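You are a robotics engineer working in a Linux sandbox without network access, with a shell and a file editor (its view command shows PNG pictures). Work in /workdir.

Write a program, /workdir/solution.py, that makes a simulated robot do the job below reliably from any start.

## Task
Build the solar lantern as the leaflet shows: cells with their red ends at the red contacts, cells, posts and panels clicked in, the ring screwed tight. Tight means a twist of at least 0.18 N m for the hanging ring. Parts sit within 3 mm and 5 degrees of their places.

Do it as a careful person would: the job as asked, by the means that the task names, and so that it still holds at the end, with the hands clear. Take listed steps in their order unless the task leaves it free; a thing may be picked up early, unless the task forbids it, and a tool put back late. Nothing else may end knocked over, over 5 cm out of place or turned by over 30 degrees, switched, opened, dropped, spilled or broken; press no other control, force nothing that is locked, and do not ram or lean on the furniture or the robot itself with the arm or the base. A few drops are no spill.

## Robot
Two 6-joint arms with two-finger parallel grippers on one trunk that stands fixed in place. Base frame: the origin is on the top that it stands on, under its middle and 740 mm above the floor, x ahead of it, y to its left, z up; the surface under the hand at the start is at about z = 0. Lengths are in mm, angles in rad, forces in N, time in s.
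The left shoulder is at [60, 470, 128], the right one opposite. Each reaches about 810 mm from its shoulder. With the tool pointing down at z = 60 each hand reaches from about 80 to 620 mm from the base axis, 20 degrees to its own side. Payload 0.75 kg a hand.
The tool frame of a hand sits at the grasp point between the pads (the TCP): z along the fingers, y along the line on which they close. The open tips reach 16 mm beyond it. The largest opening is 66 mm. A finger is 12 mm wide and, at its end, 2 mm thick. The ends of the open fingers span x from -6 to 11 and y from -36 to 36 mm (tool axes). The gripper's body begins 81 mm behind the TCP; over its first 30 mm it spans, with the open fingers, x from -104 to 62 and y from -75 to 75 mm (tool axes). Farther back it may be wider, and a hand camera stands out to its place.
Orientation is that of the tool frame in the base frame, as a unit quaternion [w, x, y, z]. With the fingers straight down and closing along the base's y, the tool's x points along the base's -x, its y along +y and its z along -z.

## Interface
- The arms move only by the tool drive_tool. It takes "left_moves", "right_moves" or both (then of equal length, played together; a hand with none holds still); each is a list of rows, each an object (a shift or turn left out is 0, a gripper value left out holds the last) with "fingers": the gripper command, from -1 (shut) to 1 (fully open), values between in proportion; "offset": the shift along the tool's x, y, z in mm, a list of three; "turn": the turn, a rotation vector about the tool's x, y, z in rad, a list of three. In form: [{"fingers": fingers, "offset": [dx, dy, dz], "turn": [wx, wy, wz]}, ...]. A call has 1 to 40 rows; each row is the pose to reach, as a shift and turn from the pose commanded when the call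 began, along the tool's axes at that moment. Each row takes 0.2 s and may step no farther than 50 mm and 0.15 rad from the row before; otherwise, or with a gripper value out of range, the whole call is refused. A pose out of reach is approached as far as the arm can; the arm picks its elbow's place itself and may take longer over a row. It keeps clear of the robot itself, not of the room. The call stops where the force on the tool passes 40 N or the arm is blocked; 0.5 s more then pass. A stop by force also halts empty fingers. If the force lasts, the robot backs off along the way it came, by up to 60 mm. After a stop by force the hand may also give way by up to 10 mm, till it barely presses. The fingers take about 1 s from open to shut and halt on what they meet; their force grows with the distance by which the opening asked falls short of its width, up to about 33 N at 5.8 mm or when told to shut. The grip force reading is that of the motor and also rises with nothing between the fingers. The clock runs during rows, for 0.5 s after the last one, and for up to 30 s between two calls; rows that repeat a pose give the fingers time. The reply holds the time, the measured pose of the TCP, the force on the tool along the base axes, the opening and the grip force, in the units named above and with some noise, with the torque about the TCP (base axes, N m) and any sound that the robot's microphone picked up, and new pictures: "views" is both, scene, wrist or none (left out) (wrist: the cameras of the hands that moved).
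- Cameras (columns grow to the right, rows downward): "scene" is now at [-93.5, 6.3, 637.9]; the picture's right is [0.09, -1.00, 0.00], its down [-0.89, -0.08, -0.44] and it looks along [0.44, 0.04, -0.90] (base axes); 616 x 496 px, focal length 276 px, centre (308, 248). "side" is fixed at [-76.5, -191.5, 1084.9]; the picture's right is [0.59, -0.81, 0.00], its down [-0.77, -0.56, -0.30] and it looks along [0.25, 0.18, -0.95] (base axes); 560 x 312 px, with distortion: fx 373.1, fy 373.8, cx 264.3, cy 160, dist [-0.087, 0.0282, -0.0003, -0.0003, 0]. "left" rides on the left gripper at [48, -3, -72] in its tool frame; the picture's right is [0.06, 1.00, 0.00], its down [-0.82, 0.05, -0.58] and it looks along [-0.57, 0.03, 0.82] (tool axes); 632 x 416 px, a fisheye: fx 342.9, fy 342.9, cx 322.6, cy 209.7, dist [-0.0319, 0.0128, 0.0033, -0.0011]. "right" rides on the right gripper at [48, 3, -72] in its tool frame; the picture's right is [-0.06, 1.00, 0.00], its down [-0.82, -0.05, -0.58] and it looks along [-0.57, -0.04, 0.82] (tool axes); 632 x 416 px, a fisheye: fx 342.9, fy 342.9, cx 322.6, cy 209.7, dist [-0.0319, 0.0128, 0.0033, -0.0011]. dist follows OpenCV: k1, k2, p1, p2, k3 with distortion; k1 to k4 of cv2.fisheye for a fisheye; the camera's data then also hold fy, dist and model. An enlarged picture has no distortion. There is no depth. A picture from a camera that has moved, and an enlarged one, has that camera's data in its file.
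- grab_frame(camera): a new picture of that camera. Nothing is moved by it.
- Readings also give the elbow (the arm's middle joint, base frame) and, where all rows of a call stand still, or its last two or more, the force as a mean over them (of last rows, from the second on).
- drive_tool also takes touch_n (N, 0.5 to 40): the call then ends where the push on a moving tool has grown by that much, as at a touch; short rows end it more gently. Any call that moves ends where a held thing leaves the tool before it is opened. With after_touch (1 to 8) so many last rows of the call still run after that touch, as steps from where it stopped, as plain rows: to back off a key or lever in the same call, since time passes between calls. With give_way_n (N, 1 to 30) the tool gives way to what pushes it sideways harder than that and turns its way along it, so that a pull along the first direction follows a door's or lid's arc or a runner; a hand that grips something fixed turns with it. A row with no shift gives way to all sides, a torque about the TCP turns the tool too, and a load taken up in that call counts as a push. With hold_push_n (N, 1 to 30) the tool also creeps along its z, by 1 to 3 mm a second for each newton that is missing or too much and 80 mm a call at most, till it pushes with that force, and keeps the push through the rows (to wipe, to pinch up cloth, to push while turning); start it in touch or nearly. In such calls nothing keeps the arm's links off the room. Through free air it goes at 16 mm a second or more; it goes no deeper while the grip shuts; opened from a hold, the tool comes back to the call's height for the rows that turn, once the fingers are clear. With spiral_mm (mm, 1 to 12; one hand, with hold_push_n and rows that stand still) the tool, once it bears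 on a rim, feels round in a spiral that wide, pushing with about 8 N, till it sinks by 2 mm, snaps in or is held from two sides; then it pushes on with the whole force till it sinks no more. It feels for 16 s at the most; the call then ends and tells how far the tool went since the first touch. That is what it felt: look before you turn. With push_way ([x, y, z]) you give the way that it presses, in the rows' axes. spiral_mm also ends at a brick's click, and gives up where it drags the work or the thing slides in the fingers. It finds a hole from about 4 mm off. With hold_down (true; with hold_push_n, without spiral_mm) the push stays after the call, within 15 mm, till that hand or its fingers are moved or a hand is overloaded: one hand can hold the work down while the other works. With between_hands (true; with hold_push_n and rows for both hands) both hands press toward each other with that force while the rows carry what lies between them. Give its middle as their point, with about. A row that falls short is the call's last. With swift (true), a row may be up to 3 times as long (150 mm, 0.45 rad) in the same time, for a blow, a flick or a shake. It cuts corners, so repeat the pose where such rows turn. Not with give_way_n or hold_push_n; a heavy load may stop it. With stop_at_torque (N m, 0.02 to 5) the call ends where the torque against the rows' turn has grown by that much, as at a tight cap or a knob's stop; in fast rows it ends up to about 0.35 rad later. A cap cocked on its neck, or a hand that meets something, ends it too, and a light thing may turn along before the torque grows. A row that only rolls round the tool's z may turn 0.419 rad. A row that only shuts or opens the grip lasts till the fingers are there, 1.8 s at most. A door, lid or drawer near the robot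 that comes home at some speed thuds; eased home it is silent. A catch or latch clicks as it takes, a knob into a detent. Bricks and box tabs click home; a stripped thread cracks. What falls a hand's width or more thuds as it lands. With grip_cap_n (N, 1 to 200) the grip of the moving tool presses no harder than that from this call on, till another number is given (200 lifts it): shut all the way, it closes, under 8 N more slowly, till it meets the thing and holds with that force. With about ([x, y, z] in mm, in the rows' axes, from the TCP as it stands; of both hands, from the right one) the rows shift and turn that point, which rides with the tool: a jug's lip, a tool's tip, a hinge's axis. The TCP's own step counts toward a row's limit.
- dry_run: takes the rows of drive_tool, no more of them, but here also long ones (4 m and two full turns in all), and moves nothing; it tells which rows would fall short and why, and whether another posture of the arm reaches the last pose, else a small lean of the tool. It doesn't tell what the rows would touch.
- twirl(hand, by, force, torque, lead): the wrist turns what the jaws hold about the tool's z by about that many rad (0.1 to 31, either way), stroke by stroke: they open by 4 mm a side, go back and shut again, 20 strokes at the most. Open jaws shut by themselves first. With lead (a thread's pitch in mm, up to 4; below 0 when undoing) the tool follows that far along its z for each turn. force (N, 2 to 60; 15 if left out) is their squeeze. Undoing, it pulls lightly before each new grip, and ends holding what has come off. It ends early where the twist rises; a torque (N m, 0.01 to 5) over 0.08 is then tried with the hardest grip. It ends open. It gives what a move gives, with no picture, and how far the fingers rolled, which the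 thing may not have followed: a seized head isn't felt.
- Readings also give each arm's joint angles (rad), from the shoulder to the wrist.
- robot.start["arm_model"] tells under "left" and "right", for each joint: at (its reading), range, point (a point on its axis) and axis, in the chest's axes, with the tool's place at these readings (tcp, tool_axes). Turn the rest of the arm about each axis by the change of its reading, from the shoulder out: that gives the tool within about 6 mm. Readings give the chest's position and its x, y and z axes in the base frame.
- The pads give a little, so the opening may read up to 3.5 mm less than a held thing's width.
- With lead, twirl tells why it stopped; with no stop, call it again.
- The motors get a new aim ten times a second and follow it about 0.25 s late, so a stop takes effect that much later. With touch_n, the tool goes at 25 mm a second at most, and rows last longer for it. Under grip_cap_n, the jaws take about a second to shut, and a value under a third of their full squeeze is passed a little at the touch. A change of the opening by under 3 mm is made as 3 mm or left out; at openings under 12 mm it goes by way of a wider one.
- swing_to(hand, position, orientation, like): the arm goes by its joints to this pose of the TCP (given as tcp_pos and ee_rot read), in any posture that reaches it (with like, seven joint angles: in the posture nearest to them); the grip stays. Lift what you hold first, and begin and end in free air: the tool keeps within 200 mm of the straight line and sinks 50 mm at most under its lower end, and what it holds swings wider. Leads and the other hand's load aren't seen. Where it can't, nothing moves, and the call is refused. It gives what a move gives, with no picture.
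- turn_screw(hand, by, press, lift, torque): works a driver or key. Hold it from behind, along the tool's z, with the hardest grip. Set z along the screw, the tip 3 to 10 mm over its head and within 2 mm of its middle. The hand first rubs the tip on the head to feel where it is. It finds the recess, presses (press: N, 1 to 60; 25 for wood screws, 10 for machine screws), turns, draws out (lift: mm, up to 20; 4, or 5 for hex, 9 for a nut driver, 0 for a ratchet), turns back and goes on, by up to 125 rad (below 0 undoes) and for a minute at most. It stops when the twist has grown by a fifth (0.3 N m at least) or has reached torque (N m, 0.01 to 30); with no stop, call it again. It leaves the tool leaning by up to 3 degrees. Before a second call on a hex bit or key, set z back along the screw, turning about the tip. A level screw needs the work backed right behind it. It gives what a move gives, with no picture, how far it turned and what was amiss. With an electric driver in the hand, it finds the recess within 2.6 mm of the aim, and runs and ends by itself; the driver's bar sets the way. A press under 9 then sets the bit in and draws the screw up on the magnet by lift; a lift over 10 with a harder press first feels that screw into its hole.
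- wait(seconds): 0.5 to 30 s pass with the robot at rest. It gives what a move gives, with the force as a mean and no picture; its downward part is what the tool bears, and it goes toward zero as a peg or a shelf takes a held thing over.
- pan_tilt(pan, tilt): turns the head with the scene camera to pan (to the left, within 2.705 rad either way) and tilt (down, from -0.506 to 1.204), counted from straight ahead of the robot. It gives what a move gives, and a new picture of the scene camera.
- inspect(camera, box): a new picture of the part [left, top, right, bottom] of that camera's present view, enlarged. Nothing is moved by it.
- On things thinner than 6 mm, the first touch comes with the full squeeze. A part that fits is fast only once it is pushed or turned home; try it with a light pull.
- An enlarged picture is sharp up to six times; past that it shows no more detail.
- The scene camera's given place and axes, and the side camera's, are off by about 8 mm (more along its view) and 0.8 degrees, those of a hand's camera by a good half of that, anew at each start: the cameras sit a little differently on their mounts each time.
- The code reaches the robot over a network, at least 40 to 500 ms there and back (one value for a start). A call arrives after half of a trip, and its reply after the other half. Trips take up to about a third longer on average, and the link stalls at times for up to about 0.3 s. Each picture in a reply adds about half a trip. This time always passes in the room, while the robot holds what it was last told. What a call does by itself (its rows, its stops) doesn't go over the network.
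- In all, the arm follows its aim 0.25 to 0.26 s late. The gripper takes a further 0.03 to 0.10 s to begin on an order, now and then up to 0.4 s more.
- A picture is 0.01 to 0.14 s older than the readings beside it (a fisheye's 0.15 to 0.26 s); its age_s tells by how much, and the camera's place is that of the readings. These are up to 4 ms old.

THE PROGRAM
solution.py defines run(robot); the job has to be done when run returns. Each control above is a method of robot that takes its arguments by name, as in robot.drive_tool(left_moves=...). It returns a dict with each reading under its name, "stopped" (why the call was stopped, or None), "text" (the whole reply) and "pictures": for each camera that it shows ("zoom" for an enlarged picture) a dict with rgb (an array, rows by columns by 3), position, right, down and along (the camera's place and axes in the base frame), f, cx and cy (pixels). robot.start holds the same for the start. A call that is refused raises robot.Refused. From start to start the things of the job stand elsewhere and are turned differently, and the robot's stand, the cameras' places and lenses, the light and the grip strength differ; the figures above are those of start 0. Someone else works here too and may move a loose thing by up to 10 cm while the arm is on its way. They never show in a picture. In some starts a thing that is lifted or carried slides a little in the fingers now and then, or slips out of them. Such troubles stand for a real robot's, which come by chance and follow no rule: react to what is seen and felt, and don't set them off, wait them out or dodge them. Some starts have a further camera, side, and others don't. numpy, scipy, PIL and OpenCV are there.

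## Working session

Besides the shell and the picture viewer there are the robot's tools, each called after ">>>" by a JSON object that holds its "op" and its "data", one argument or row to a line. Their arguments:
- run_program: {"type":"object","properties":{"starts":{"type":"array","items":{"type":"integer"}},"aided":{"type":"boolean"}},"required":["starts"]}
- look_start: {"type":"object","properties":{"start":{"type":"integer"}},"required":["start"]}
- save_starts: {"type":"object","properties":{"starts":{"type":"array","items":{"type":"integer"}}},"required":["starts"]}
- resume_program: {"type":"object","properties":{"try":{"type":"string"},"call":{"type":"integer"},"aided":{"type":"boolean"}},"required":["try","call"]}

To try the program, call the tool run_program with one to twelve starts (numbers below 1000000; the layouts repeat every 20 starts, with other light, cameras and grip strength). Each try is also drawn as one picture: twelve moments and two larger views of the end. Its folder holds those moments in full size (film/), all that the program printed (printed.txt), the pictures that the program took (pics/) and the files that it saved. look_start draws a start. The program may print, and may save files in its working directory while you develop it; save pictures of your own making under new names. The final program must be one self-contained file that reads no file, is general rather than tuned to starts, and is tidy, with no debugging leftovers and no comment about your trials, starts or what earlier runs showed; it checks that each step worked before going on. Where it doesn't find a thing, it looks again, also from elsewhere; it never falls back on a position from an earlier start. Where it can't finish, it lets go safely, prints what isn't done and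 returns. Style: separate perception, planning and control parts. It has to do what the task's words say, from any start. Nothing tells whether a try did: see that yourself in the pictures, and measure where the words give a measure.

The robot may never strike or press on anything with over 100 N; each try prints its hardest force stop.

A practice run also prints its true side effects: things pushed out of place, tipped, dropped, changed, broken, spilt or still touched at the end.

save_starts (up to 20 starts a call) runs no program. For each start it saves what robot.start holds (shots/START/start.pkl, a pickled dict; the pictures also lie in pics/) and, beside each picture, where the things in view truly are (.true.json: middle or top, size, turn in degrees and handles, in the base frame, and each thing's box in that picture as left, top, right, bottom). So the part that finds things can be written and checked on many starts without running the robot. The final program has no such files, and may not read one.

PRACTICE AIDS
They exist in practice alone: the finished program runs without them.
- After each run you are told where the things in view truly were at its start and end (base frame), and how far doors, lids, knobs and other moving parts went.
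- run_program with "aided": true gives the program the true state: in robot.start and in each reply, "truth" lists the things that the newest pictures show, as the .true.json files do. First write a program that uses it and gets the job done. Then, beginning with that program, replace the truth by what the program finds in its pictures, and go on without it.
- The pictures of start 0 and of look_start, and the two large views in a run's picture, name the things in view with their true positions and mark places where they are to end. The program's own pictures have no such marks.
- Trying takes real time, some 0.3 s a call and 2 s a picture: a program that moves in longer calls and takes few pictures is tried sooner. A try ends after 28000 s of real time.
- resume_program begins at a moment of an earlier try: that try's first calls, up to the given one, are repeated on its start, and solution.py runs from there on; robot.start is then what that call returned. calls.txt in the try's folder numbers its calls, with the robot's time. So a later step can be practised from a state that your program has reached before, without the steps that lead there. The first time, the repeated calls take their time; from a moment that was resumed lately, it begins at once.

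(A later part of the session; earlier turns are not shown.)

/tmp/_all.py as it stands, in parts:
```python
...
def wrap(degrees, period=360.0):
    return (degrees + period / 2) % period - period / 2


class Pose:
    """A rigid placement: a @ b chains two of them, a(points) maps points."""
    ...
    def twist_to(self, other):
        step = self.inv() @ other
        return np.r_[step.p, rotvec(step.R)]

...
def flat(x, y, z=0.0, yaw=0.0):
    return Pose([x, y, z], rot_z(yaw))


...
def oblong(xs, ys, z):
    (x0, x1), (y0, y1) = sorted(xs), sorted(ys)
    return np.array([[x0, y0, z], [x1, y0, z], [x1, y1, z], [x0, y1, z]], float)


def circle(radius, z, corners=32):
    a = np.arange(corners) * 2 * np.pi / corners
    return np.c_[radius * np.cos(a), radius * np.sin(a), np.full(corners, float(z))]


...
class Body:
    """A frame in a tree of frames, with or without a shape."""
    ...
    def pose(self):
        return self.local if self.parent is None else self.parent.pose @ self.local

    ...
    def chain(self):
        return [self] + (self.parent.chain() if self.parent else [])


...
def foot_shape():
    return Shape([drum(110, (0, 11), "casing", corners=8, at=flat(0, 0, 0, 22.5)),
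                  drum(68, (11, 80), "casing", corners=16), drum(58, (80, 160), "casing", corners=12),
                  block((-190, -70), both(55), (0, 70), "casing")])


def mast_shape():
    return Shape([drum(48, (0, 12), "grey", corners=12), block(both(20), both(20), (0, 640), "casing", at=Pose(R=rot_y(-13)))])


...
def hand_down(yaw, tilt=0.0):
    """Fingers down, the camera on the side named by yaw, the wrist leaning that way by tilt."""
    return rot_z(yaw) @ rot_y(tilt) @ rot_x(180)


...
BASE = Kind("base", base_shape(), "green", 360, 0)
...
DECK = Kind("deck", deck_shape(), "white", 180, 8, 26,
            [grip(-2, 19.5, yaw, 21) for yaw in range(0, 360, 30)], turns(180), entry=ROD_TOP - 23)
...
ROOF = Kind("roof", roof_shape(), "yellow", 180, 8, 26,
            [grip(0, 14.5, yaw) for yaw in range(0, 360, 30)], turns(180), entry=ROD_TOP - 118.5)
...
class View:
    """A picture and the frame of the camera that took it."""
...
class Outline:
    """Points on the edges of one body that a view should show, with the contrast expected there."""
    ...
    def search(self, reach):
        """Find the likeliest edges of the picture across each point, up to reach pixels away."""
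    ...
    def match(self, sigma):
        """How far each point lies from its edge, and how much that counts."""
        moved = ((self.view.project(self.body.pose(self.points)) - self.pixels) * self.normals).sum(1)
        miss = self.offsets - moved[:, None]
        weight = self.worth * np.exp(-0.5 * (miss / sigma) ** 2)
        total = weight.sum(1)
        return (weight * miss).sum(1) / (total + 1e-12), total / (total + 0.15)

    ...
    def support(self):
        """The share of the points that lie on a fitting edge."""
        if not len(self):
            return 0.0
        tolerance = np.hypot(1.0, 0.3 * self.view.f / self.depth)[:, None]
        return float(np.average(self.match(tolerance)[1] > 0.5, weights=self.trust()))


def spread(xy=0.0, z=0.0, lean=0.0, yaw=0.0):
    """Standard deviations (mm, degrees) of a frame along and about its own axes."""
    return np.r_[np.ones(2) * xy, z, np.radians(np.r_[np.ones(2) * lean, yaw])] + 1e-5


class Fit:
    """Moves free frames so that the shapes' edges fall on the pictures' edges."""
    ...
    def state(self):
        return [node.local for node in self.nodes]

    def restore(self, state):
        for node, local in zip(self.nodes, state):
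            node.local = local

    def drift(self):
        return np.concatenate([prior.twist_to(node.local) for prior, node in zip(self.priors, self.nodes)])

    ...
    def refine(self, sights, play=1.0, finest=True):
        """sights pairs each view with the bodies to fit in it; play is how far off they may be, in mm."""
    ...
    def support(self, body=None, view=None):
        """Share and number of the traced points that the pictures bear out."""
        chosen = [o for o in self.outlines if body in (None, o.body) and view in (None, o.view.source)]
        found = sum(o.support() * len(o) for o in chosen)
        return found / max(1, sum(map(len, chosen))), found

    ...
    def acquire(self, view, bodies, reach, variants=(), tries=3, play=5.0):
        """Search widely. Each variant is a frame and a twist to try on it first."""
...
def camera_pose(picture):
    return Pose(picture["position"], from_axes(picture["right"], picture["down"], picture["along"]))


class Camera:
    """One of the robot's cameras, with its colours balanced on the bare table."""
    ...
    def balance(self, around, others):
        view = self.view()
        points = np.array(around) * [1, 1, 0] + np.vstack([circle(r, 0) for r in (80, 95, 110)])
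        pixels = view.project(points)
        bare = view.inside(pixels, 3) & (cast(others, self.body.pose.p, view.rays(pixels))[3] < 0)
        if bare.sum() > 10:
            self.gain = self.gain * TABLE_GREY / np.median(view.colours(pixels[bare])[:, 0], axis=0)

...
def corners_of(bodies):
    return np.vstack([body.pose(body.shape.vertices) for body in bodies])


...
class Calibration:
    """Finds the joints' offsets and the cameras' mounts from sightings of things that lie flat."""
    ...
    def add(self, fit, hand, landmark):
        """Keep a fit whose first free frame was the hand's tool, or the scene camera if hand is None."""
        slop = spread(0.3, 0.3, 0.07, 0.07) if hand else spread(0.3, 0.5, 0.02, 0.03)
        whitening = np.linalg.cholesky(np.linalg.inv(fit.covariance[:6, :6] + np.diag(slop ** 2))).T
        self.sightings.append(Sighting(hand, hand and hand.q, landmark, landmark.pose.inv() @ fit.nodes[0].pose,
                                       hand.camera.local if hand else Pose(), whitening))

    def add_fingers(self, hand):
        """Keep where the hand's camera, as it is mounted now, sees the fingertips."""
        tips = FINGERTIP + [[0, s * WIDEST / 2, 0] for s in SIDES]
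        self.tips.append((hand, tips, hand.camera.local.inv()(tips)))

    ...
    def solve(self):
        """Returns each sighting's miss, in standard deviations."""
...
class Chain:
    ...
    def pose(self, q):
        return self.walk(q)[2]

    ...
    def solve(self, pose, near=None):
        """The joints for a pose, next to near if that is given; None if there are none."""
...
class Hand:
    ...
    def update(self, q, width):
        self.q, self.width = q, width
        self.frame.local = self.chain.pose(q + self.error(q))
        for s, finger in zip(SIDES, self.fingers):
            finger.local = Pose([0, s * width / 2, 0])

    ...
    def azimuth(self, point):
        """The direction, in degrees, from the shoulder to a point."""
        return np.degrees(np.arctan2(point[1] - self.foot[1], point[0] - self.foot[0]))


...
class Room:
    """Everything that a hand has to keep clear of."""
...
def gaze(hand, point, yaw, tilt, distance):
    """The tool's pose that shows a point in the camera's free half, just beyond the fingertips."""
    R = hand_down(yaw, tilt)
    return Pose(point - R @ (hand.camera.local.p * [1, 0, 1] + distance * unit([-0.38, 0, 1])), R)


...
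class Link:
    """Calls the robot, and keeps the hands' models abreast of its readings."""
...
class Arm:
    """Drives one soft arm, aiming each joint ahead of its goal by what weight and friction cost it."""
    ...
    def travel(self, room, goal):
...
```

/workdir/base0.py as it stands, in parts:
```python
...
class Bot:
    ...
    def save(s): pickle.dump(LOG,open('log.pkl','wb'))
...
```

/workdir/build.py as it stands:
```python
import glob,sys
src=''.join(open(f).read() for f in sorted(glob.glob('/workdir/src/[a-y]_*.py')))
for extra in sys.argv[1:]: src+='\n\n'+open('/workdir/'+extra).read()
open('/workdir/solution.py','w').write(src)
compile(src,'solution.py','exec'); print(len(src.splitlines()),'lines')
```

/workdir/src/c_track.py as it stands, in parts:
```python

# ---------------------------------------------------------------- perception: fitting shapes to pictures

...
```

View /workdir/v/a.png

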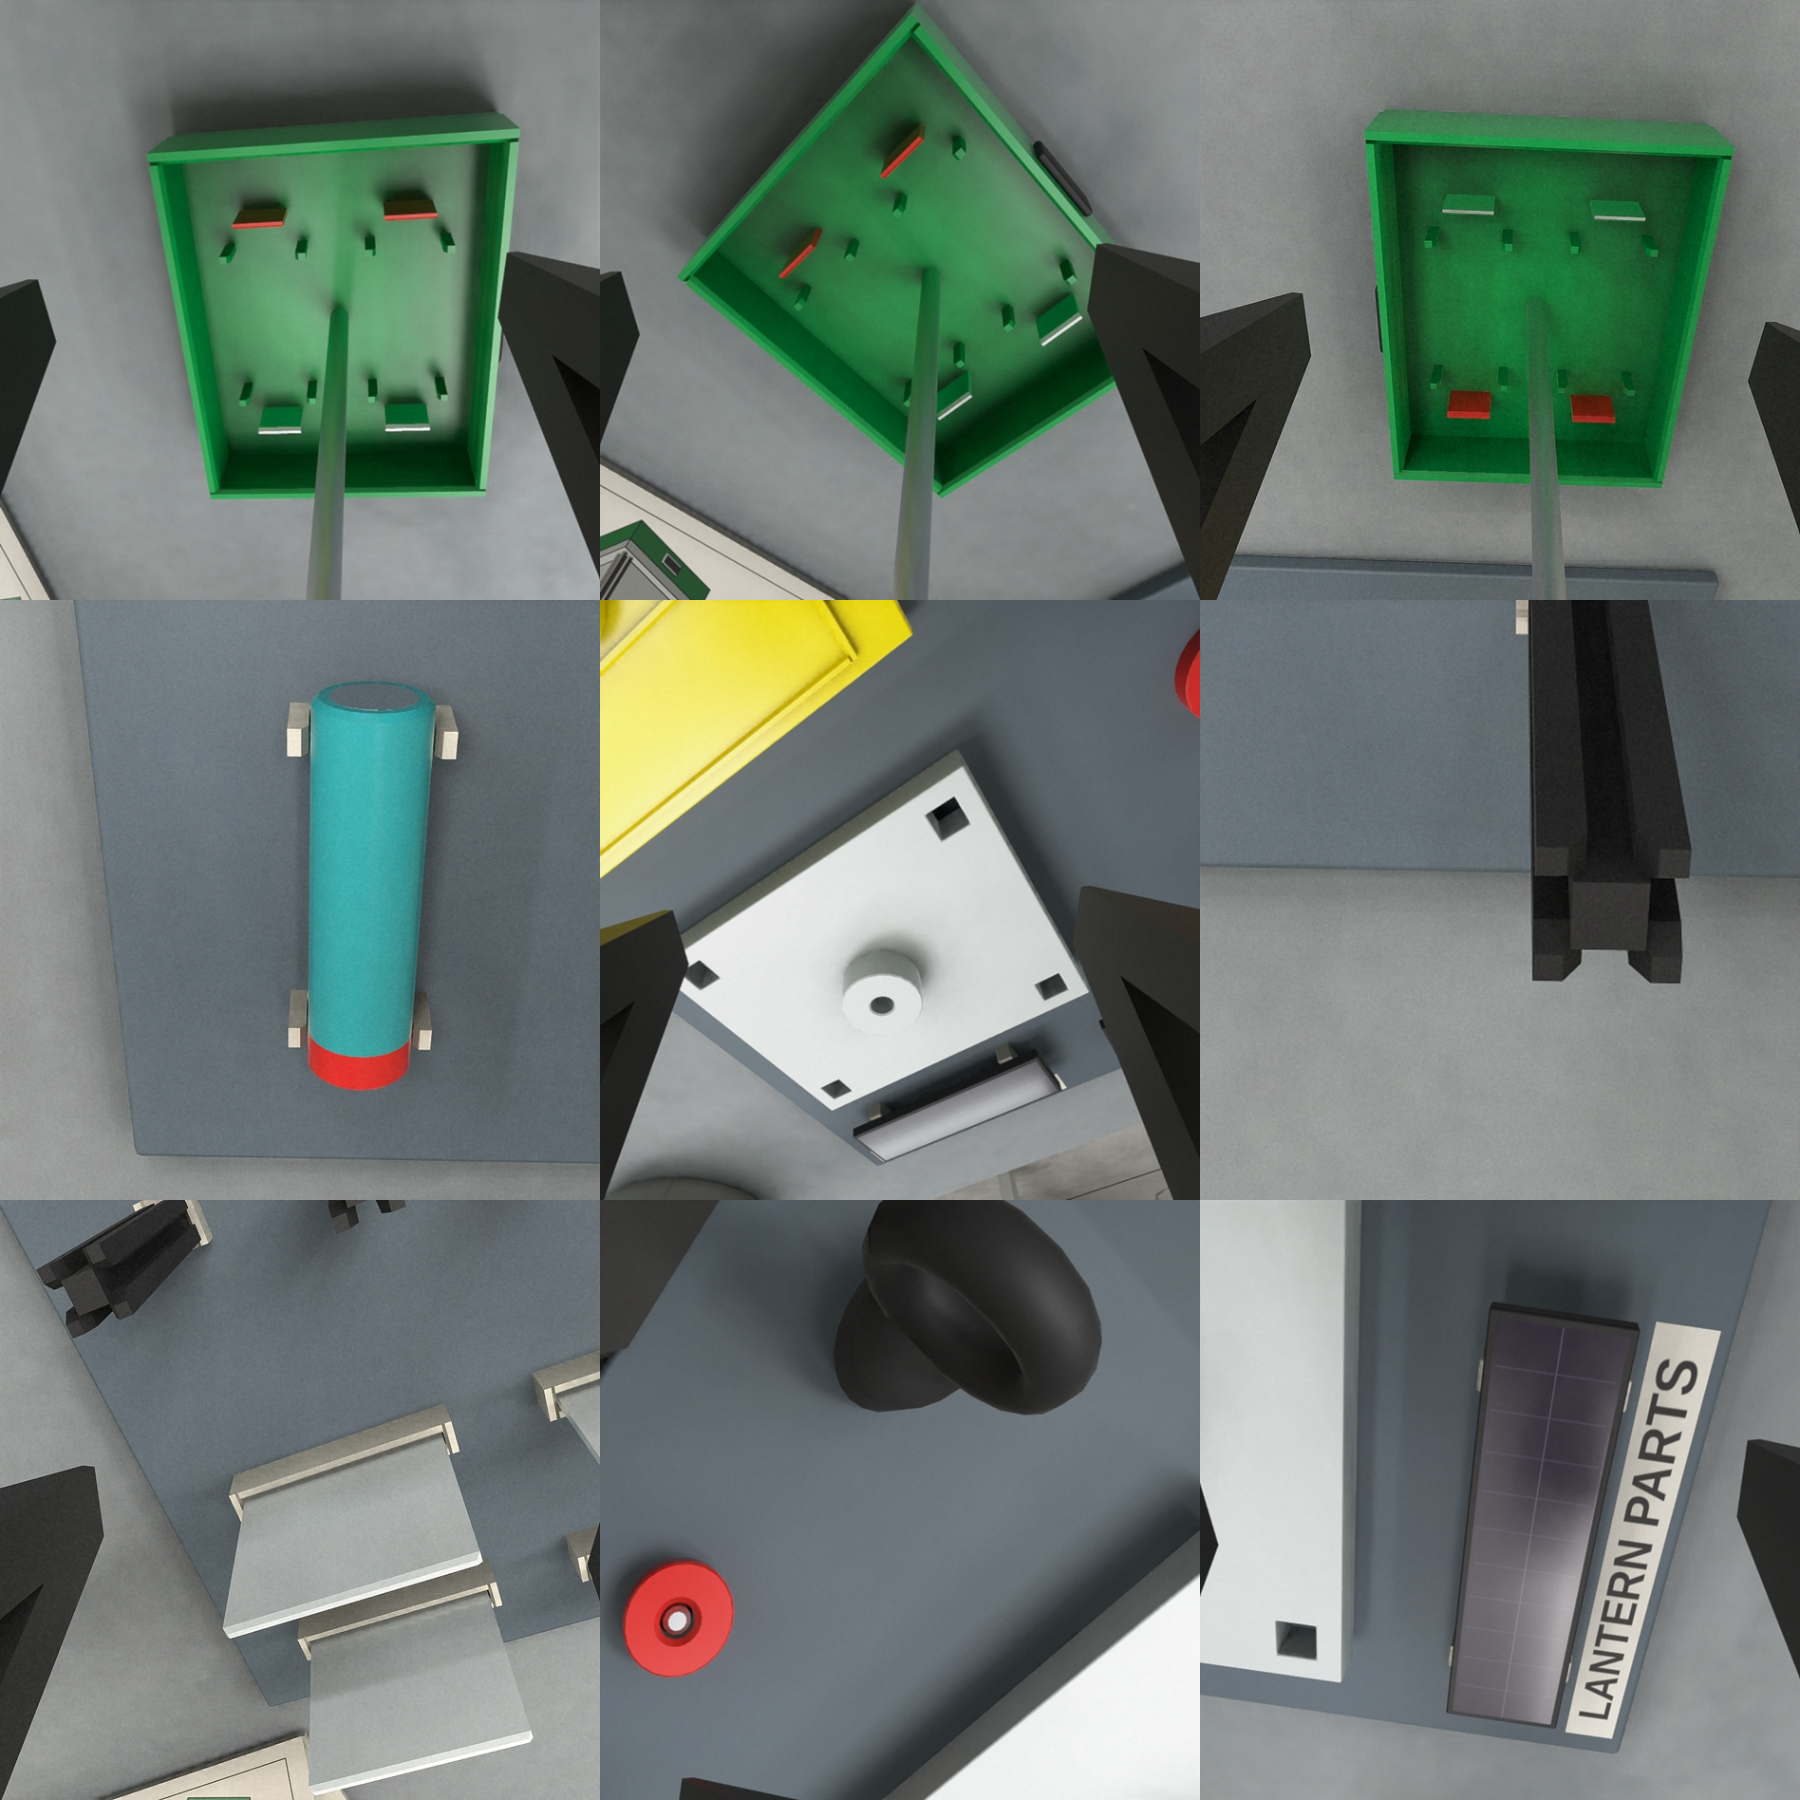

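```bash
cd /workdir && cat > src/g_bench.py <<'E'


# ---------------------------------------------------------------- the bench: what stands where

# Camera's side (from the direction of reach), tilt and distance of the looks that calibrate an arm.
CALIBRATION_LOOKS = [(180, 0, 320), (130, 20, 300), (60, 5, 280), (0, 25, 240), (-10, -15, 280), (-70, 15, 250),
                     (-140, -10, 270), (180, 30, 200)]


class Bench:
    """The robot's knowledge of the work top, and the looks that keep it true."""

    def __init__(self, robot):
        self.link = Link(robot)
        self.arms = {hand: Arm(self.link, hand) for hand in self.link.hands}
        self.eyes = {hand: Camera(self.link, hand.side, hand.camera) for hand in self.arms}
        self.fixtures = [Body(foot_shape(), Pose(hand.foot)) for hand in self.arms] + [Body(mast_shape(), flat(22, 0))]
        self.scene = self.calibration = self.base = None
        self.parts = []

    def things(self):
        return self.fixtures + self.parts

    def everything(self):
        return self.things() + [body for hand in self.arms for body in hand.bodies]

    def room(self, hand, without=()):
        return Room([body for body in self.everything() if hand.tool not in body.chain() and body not in without])

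    def park(self, hand):
        place = hand.foot * [0, 0.9, 0] + [340, 0, 240]
        if np.linalg.norm(hand.tool.pose.p - place) > 40:
            self.arms[hand].travel(self.room(hand), Pose(place, hand_down(hand.azimuth(place) + 180)))

    def look(self, hand, bodies=None):
        """A picture by a hand's camera, once the arm has come to rest."""
        self.link.call("wait", seconds=0.5)
        return self.eyes[hand].view(corners_of(bodies) if bodies else None)

    def tiles(self):
        """Enlarged pictures by the scene camera that cover the work top."""
        return [self.scene.view(np.vstack([oblong((-30, 340), (y - 170, y + 170), z) for z in (0, 100)]), 0)
                for y in (-250, 0, 250)]

    def prepare(self):
        for hand in self.arms:
            self.park(hand)
        picture = self.link.call("pan_tilt", pan=0, tilt=1.15)["pictures"]["scene"]
        self.scene = Camera(self.link, "scene", Body(local=camera_pose(picture)))
        self.scene.balance([200, 0, 0], self.everything())
        self.calibration = Calibration(list(self.arms), self.scene.body)
        self.parts = find_parts(self.tiles(), [BASE, DECK, ROOF], self.everything(), doubt=12)
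        self.base = next(part for part in self.parts if part.kind is BASE)
        for part in self.parts:
            fit = Fit({self.scene.body: spread(40, 40, 4, 4)}, self.everything())
            start = fit.state()
            fit.refine([(self.scene.view(corners_of([part])), [part])], 3.0)
            self.calibration.add(fit, None, part)
            fit.restore(start)
        self.calibration.solve()
        for hand in self.arms:
            view = self.look(hand)
            Fit({hand.camera: spread(4, 4, 0.3, 0.3)}, hand.bodies).acquire(view, hand.fingers, 40, play=3)
            self.calibration.add_fingers(hand)
            self.calibrate(hand, self.base, CALIBRATION_LOOKS)
            if hand.side == "right":
                for part, looks in zip([p for p in self.parts if p is not self.base], ([(90, 0, 200), (0, 10, 160)], [(-90, 0, 170), (180, 10, 170)])):
                    self.calibrate(hand, part, looks)
            self.park(hand)

    def calibrate(self, hand, landmark, looks):
        for yaw, tilt, distance in looks:
            point = landmark.pose([0, 0, 25])
            try:
                self.arms[hand].travel(self.room(hand), gaze(hand, point, hand.azimuth(point) + yaw, tilt, distance))
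            except Setback as setback:
                print(setback)
                continue
            known = sum(s.hand is hand for s in self.calibration.sightings)
            if known == 0:
                self.eyes[hand].balance(point, self.everything())
            fit = Fit({hand.tool: spread(30, 30, 5, 5)}, self.everything())
            fit.acquire(self.look(hand), [landmark], 50 if known > 1 else 110)
            if fit.support()[0] > 0.4:
                fit = Fit({hand.tool: spread(30, 30, 5, 5)}, self.everything())
                self.calibration.add(fit.refine([(self.look(hand, [landmark]), [landmark])], 2.0), hand, landmark)
            self.calibration.solve()
E
cat > z_dev.py <<'E'
import pickle,io,os,time,base64,zlib,traceback,types
from PIL import Image
np.set_printoptions(precision=2,suppress=True,linewidth=220)
class DEV: quiet=0; calls=0; n=0; depth=0; link=None; truth=None; snaps=True; t0=time.time(); keep=False
def LOG(*a):
    t=DEV.link.reply.get('clock',0) if DEV.link else 0
    with open('log.txt','a') as f: print(f'[{DEV.calls} {t:.0f}s]'+' '*DEV.depth,*a,file=f)
def tw(t): return ' '.join(f'{x:.1f}' for x in t[:3])+' |'+' '.join(f'{x:.1f}' for x in np.degrees(t[3:6]))
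def ps(p): return f'({p.p[0]:.1f},{p.p[1]:.1f},{p.p[2]:.1f} y{p.yaw:.1f} l{p.lean:.1f})'
def nm(b):
    if hasattr(b,'kind'): return b.kind.name
    for h in (DEV.link.hands if DEV.link else []):
        if b is h.tool: return h.side+'.tool'
        if b is h.camera: return h.side+'.cam'
        if b in h.fingers: return 'finger'
    return 'scene' if b.shape is None else 'body'
def SNAP(view,bodies,others,label=''):
    DEV.n+=1
    if not DEV.snaps: return DEV.n
    os.makedirs('o',exist_ok=True)
    im=np.clip(view.rgb,0,255).astype(np.uint8).copy()
    for b in bodies:
        o=Outline(view,b,others,5)
        if not len(o): continue
        o.search(3); w=o.match(1.4)[1]
        for p,x in zip(o.pixels,w): cv2.circle(im,(int(p[0]*16),int(p[1]*16)),14,(0,0,255) if x>.5 else (255,0,255),-1,cv2.LINE_AA,4)
    cv2.putText(im,f'{DEV.n} c{DEV.calls} {label}',(4,18),0,.6,(255,128,0),2)
    Image.fromarray(im).save(f'o/{DEV.n:04d}.jpg',quality=88); return DEV.n
def report(fit,sights,what):
    ns=[SNAP(v,bs,fit.others,what) for v,bs in sights[-2:]]
    bodies=list(dict.fromkeys(b for _,bs in sights for b in bs))
    sup=', '.join(f'{nm(b)} {fit.support(b)[0]:.2f}/{fit.support(b)[1]:.0f}' for b in bodies)
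    LOG(what,ns,sup,';','; '.join(f'{nm(n)} {tw(d)}' for n,d in zip(fit.nodes,fit.drift().reshape(-1,6))))
def hush(fn,after=None):
    def w(*a,**k):
        DEV.quiet+=1
        try: r=fn(*a,**k)
        finally: DEV.quiet-=1
        if after and not DEV.quiet: after(r,*a,**k)
        return r
    return w
Fit.refine=hush(Fit.refine,lambda r,s,sights,*a,**k:report(s,sights,'refine'))
Fit.acquire=hush(Fit.acquire,lambda r,s,v,bs,*a,**k:report(s,[(v,bs)],'acquire'))
find_parts=hush(find_parts,lambda r,vs,kinds,others,*a,**k:LOG('found',len(r),'of',len(kinds),[SNAP(v,r,others+r,'find') for v in vs],'; '.join(nm(p)+ps(p.pose) for p in r)))
_call=Link.call
def call(self,name,**k):
    DEV.link=self; r=_call(self,name,**k); DEV.calls+=1
    if r.get('truth'): DEV.truth=r['truth']
    extra={a:b for a,b in r.items() if not a.startswith(('left_','right_','chest','head')) and a not in('pictures','truth','text','clock','stopped')}
    if r.get('stopped') or extra or 'click' in r['text'].lower(): LOG('CALL',name,r.get('stopped'),extra,[l for l in r['text'].split('\n') if not l.startswith(('left_','right_','chest','head','clock'))])
    return r
Link.call=call
def fmt(x):
    if isinstance(x,Pose): return ps(x)
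    if isinstance(x,Body): return nm(x)
    if isinstance(x,Hand): return x.side
    if isinstance(x,Kind): return x.name
    if isinstance(x,(float,np.floating)): return f'{x:.2f}'
    if isinstance(x,(list,tuple)): return '['+','.join(fmt(y) for y in x[:6])+']'
    if isinstance(x,(np.ndarray,int,str,bool,np.bool_)) or x is None: return str(x)
    return type(x).__name__
def trace(cls,name,after=None):
    fn=getattr(cls,name)
    def w(self,*a,**k):
        LOG('>',name,*map(fmt,a),*[f'{x}={fmt(y)}' for x,y in k.items()]); DEV.depth+=1
        try: r=fn(self,*a,**k)
        except Setback as e: LOG('!',name,e); raise
        finally: DEV.depth-=1
        x=after(self,r,*a,**k) if after else None
        if r is not None or x: LOG('<',name,fmt(r),x or '')
        return r
    setattr(cls,name,w)
def _persist(o):
    if isinstance(o,type) and globals().get(o.__name__) is o and o.__module__==Pose.__module__: return ('g',o.__name__)
    if isinstance(o,Kind): return ('g',next(n for n,v in globals().items() if v is o))
    if isinstance(o,Shape):
        for n,v in globals().items():
            if isinstance(v,Kind) and v.shape is o: return ('s',n)
    if DEV.link and o is DEV.link.robot: return ('r',)
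def SAVE(name,obj):
    with open(name,'wb') as f:
        p=pickle.Pickler(f); p.persistent_id=_persist; p.dump(obj)
def LOAD(data,robot=None):
    u=pickle.Unpickler(io.BytesIO(data)); u.persistent_load=lambda i: robot if i[0]=='r' else globals()[i[1]] if i[0]=='g' else globals()[i[1]].shape
    return u.load()
def _slim(self):
    d=dict(vars(self)); d.update(gradients={},halved=None,smooth=None,rgb=np.clip(self.rgb,0,255).astype(np.uint8)); return d
def _fat(self,d):
    vars(self).update(d); self.rgb=self.rgb.astype(np.float32); self.smooth=cv2.GaussianBlur(self.rgb,(0,0),0.7)
View.__getstate__=_slim; View.__setstate__=_fat
Link.__getstate__=lambda s: dict(vars(s),reply={k:v for k,v in s.reply.items() if k!='pictures'})
def TRUTH(parts):
    T=DEV.truth or []; T=T['things'] if isinstance(T,dict) else T; out=[]
    for p in parts:
        c=[x for x in T if p.kind.name.split()[-1].lower() in x['name'].lower()]
        if c:
            x=min(c,key=lambda x:np.linalg.norm(p.centre-x['centre'])); out.append(f"{nm(p)} {p.centre-x['centre']} y{wrap(p.pose.yaw-x['yaw'],p.kind.period or 1):.1f}")
    LOG('truth:','; '.join(out))
E
cat > x_cal.py <<'E'
trace(Bench,'calibrate'); trace(Arm,'travel',lambda s,r,room,goal:'miss '+tw(goal.twist_to(s.hand.tool.pose)))
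trace(Calibration,'solve',lambda s,r:'\n    '+'\n    '.join(f'{np.degrees(v[:6])} {v[6:9]*1000} {tw(v[9:])}' for v in s.values[:30].reshape(2,15))+' scene '+tw(s.values[30:]))
def run(robot):
    b=Bench(robot); b.prepare(); b.link.call('grab_frame',camera='scene'); TRUTH(b.parts); SAVE('bench.pkl',b); LOG('real',time.time()-DEV.t0)
E
python3 build.py z_dev.py x_cal.py
```

```text
1579 lines
```

>>> {"op": "run_program", "data": {
  "starts": [2,3],
  "aided": true
}}

```text
start 2: the program ran to its end; ended at 203 s after 88 calls; force stops 0; side effects: none; picture: runs/009_start2/film.png
truly, at the start (base frame, mm): lantern base middle [216.0, 5.0, 80.0], turned -110.0 degrees; lantern deck middle [105.0, -210.0, 22.0], turned -90.0 degrees; led column middle [255.0, -330.0, 36.0], turned -90.0 degrees; mirror cone middle [195.0, -330.0, 15.0], turned -90.0 degrees; wide frosted pane middle [194.0, 336.0, 50.0], turned -90.0 degrees; narrow frosted pane middle [195.0, 226.0, 50.0], turned -90.0 degrees; wide frosted pane middle [254.0, 337.0, 50.0], turned -90.0 degrees; narrow frosted pane middle [255.0, 227.0, 50.0], turned -90.0 degrees; lantern roof middle [230.0, -210.0, 20.0], turned -90.0 degrees; red seal middle [130.0, -330.0, 12.0], turned -90.0 degrees; lantern cell middle [33.0, 335.0, 20.0], turned -90.0 degrees; lantern cell middle [34.0, 225.0, 20.0], turned -90.0 degrees; corner post middle [113.0, 356.0, 55.0], turned -90.0 degrees; corner post middle [113.0, 306.0, 55.0], turned -90.0 degrees; corner post middle [114.0, 256.0, 55.0], turned -90.0 degrees; corner post middle [114.0, 206.0, 55.0], turned -90.0 degrees
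truly, at the end (base frame, mm): lantern base middle [216.0, 5.0, 80.0], turned -110.0 degrees; lantern deck middle [105.0, -210.0, 22.0], turned -90.0 degrees; led column middle [255.0, -330.0, 36.0], turned -90.0 degrees; mirror cone middle [195.0, -330.0, 15.0], turned -90.0 degrees; wide frosted pane middle [194.0, 336.0, 50.0], turned -90.0 degrees; narrow frosted pane middle [195.0, 226.0, 50.0], turned -90.0 degrees; wide frosted pane middle [254.0, 337.0, 50.0], turned -90.0 degrees; narrow frosted pane middle [255.0, 227.0, 50.0], turned -90.0 degrees; lantern roof middle [230.0, -210.0, 20.0], turned -90.0 degrees; red seal middle [130.0, -330.0, 12.0], turned -90.0 degrees; lantern cell middle [33.0, 335.0, 20.0], turned -90.0 degrees; lantern cell middle [34.0, 225.0, 20.0], turned -90.0 degrees; corner post middle [113.0, 356.0, 55.0], turned -90.0 degrees; corner post middle [113.0, 306.0, 55.0], turned -90.0 degrees; corner post middle [114.0, 256.0, 55.0], turned -90.0 degrees; corner post middle [114.0, 206.0, 55.0], turned -90.0 degrees
there is no free route
there is no free route
there is no free route
there is no free route
there is no free route
there is no free route
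there is no free route

start 3: the program ran to its end; ended at 189 s after 98 calls; force stops 0; side effects: none; picture: runs/009_start3/film.png
truly, at the start (base frame, mm): lantern base middle [207.0, 27.0, 80.0], turned -92.0 degrees; lantern deck middle [105.0, -210.0, 22.0], turned -90.0 degrees; led column middle [255.0, -330.0, 36.0], turned -90.0 degrees; mirror cone middle [195.0, -330.0, 15.0], turned -90.0 degrees; wide frosted pane middle [208.0, 331.0, 50.0], turned -91.0 degrees; narrow frosted pane middle [207.0, 221.0, 50.0], turned -91.0 degrees; wide frosted pane middle [268.0, 330.0, 50.0], turned -91.0 degrees; narrow frosted pane middle [267.0, 220.0, 50.0], turned -91.0 degrees; lantern roof middle [230.0, -210.0, 20.0], turned -90.0 degrees; red seal middle [130.0, -330.0, 12.0], turned -90.0 degrees; lantern cell middle [47.0, 333.0, 20.0], turned -91.0 degrees; lantern cell middle [45.0, 223.0, 20.0], turned -91.0 degrees; corner post middle [127.0, 352.0, 55.0], turned -91.0 degrees; corner post middle [126.0, 302.0, 55.0], turned -91.0 degrees; corner post middle [126.0, 252.0, 55.0], turned -91.0 degrees; corner post middle [125.0, 202.0, 55.0], turned -91.0 degrees
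truly, at the end (base frame, mm): lantern base middle [207.0, 27.0, 80.0], turned -92.0 degrees; lantern deck middle [105.0, -210.0, 22.0], turned -90.0 degrees; led column middle [255.0, -330.0, 36.0], turned -90.0 degrees; mirror cone middle [195.0, -330.0, 15.0], turned -90.0 degrees; wide frosted pane middle [208.0, 331.0, 50.0], turned -91.0 degrees; narrow frosted pane middle [207.0, 221.0, 50.0], turned -91.0 degrees; wide frosted pane middle [268.0, 330.0, 50.0], turned -91.0 degrees; narrow frosted pane middle [267.0, 220.0, 50.0], turned -91.0 degrees; lantern roof middle [230.0, -210.0, 20.0], turned -90.0 degrees; red seal middle [130.0, -330.0, 12.0], turned -90.0 degrees; lantern cell middle [47.0, 333.0, 20.0], turned -91.0 degrees; lantern cell middle [45.0, 223.0, 20.0], turned -91.0 degrees; corner post middle [127.0, 352.0, 55.0], turned -91.0 degrees; corner post middle [126.0, 302.0, 55.0], turned -91.0 degrees; corner post middle [126.0, 252.0, 55.0], turned -91.0 degrees; corner post middle [125.0, 202.0, 55.0], turned -91.0 degrees
there is no free route
there is no free route
there is no free route
there is no free route
there is no free route
```

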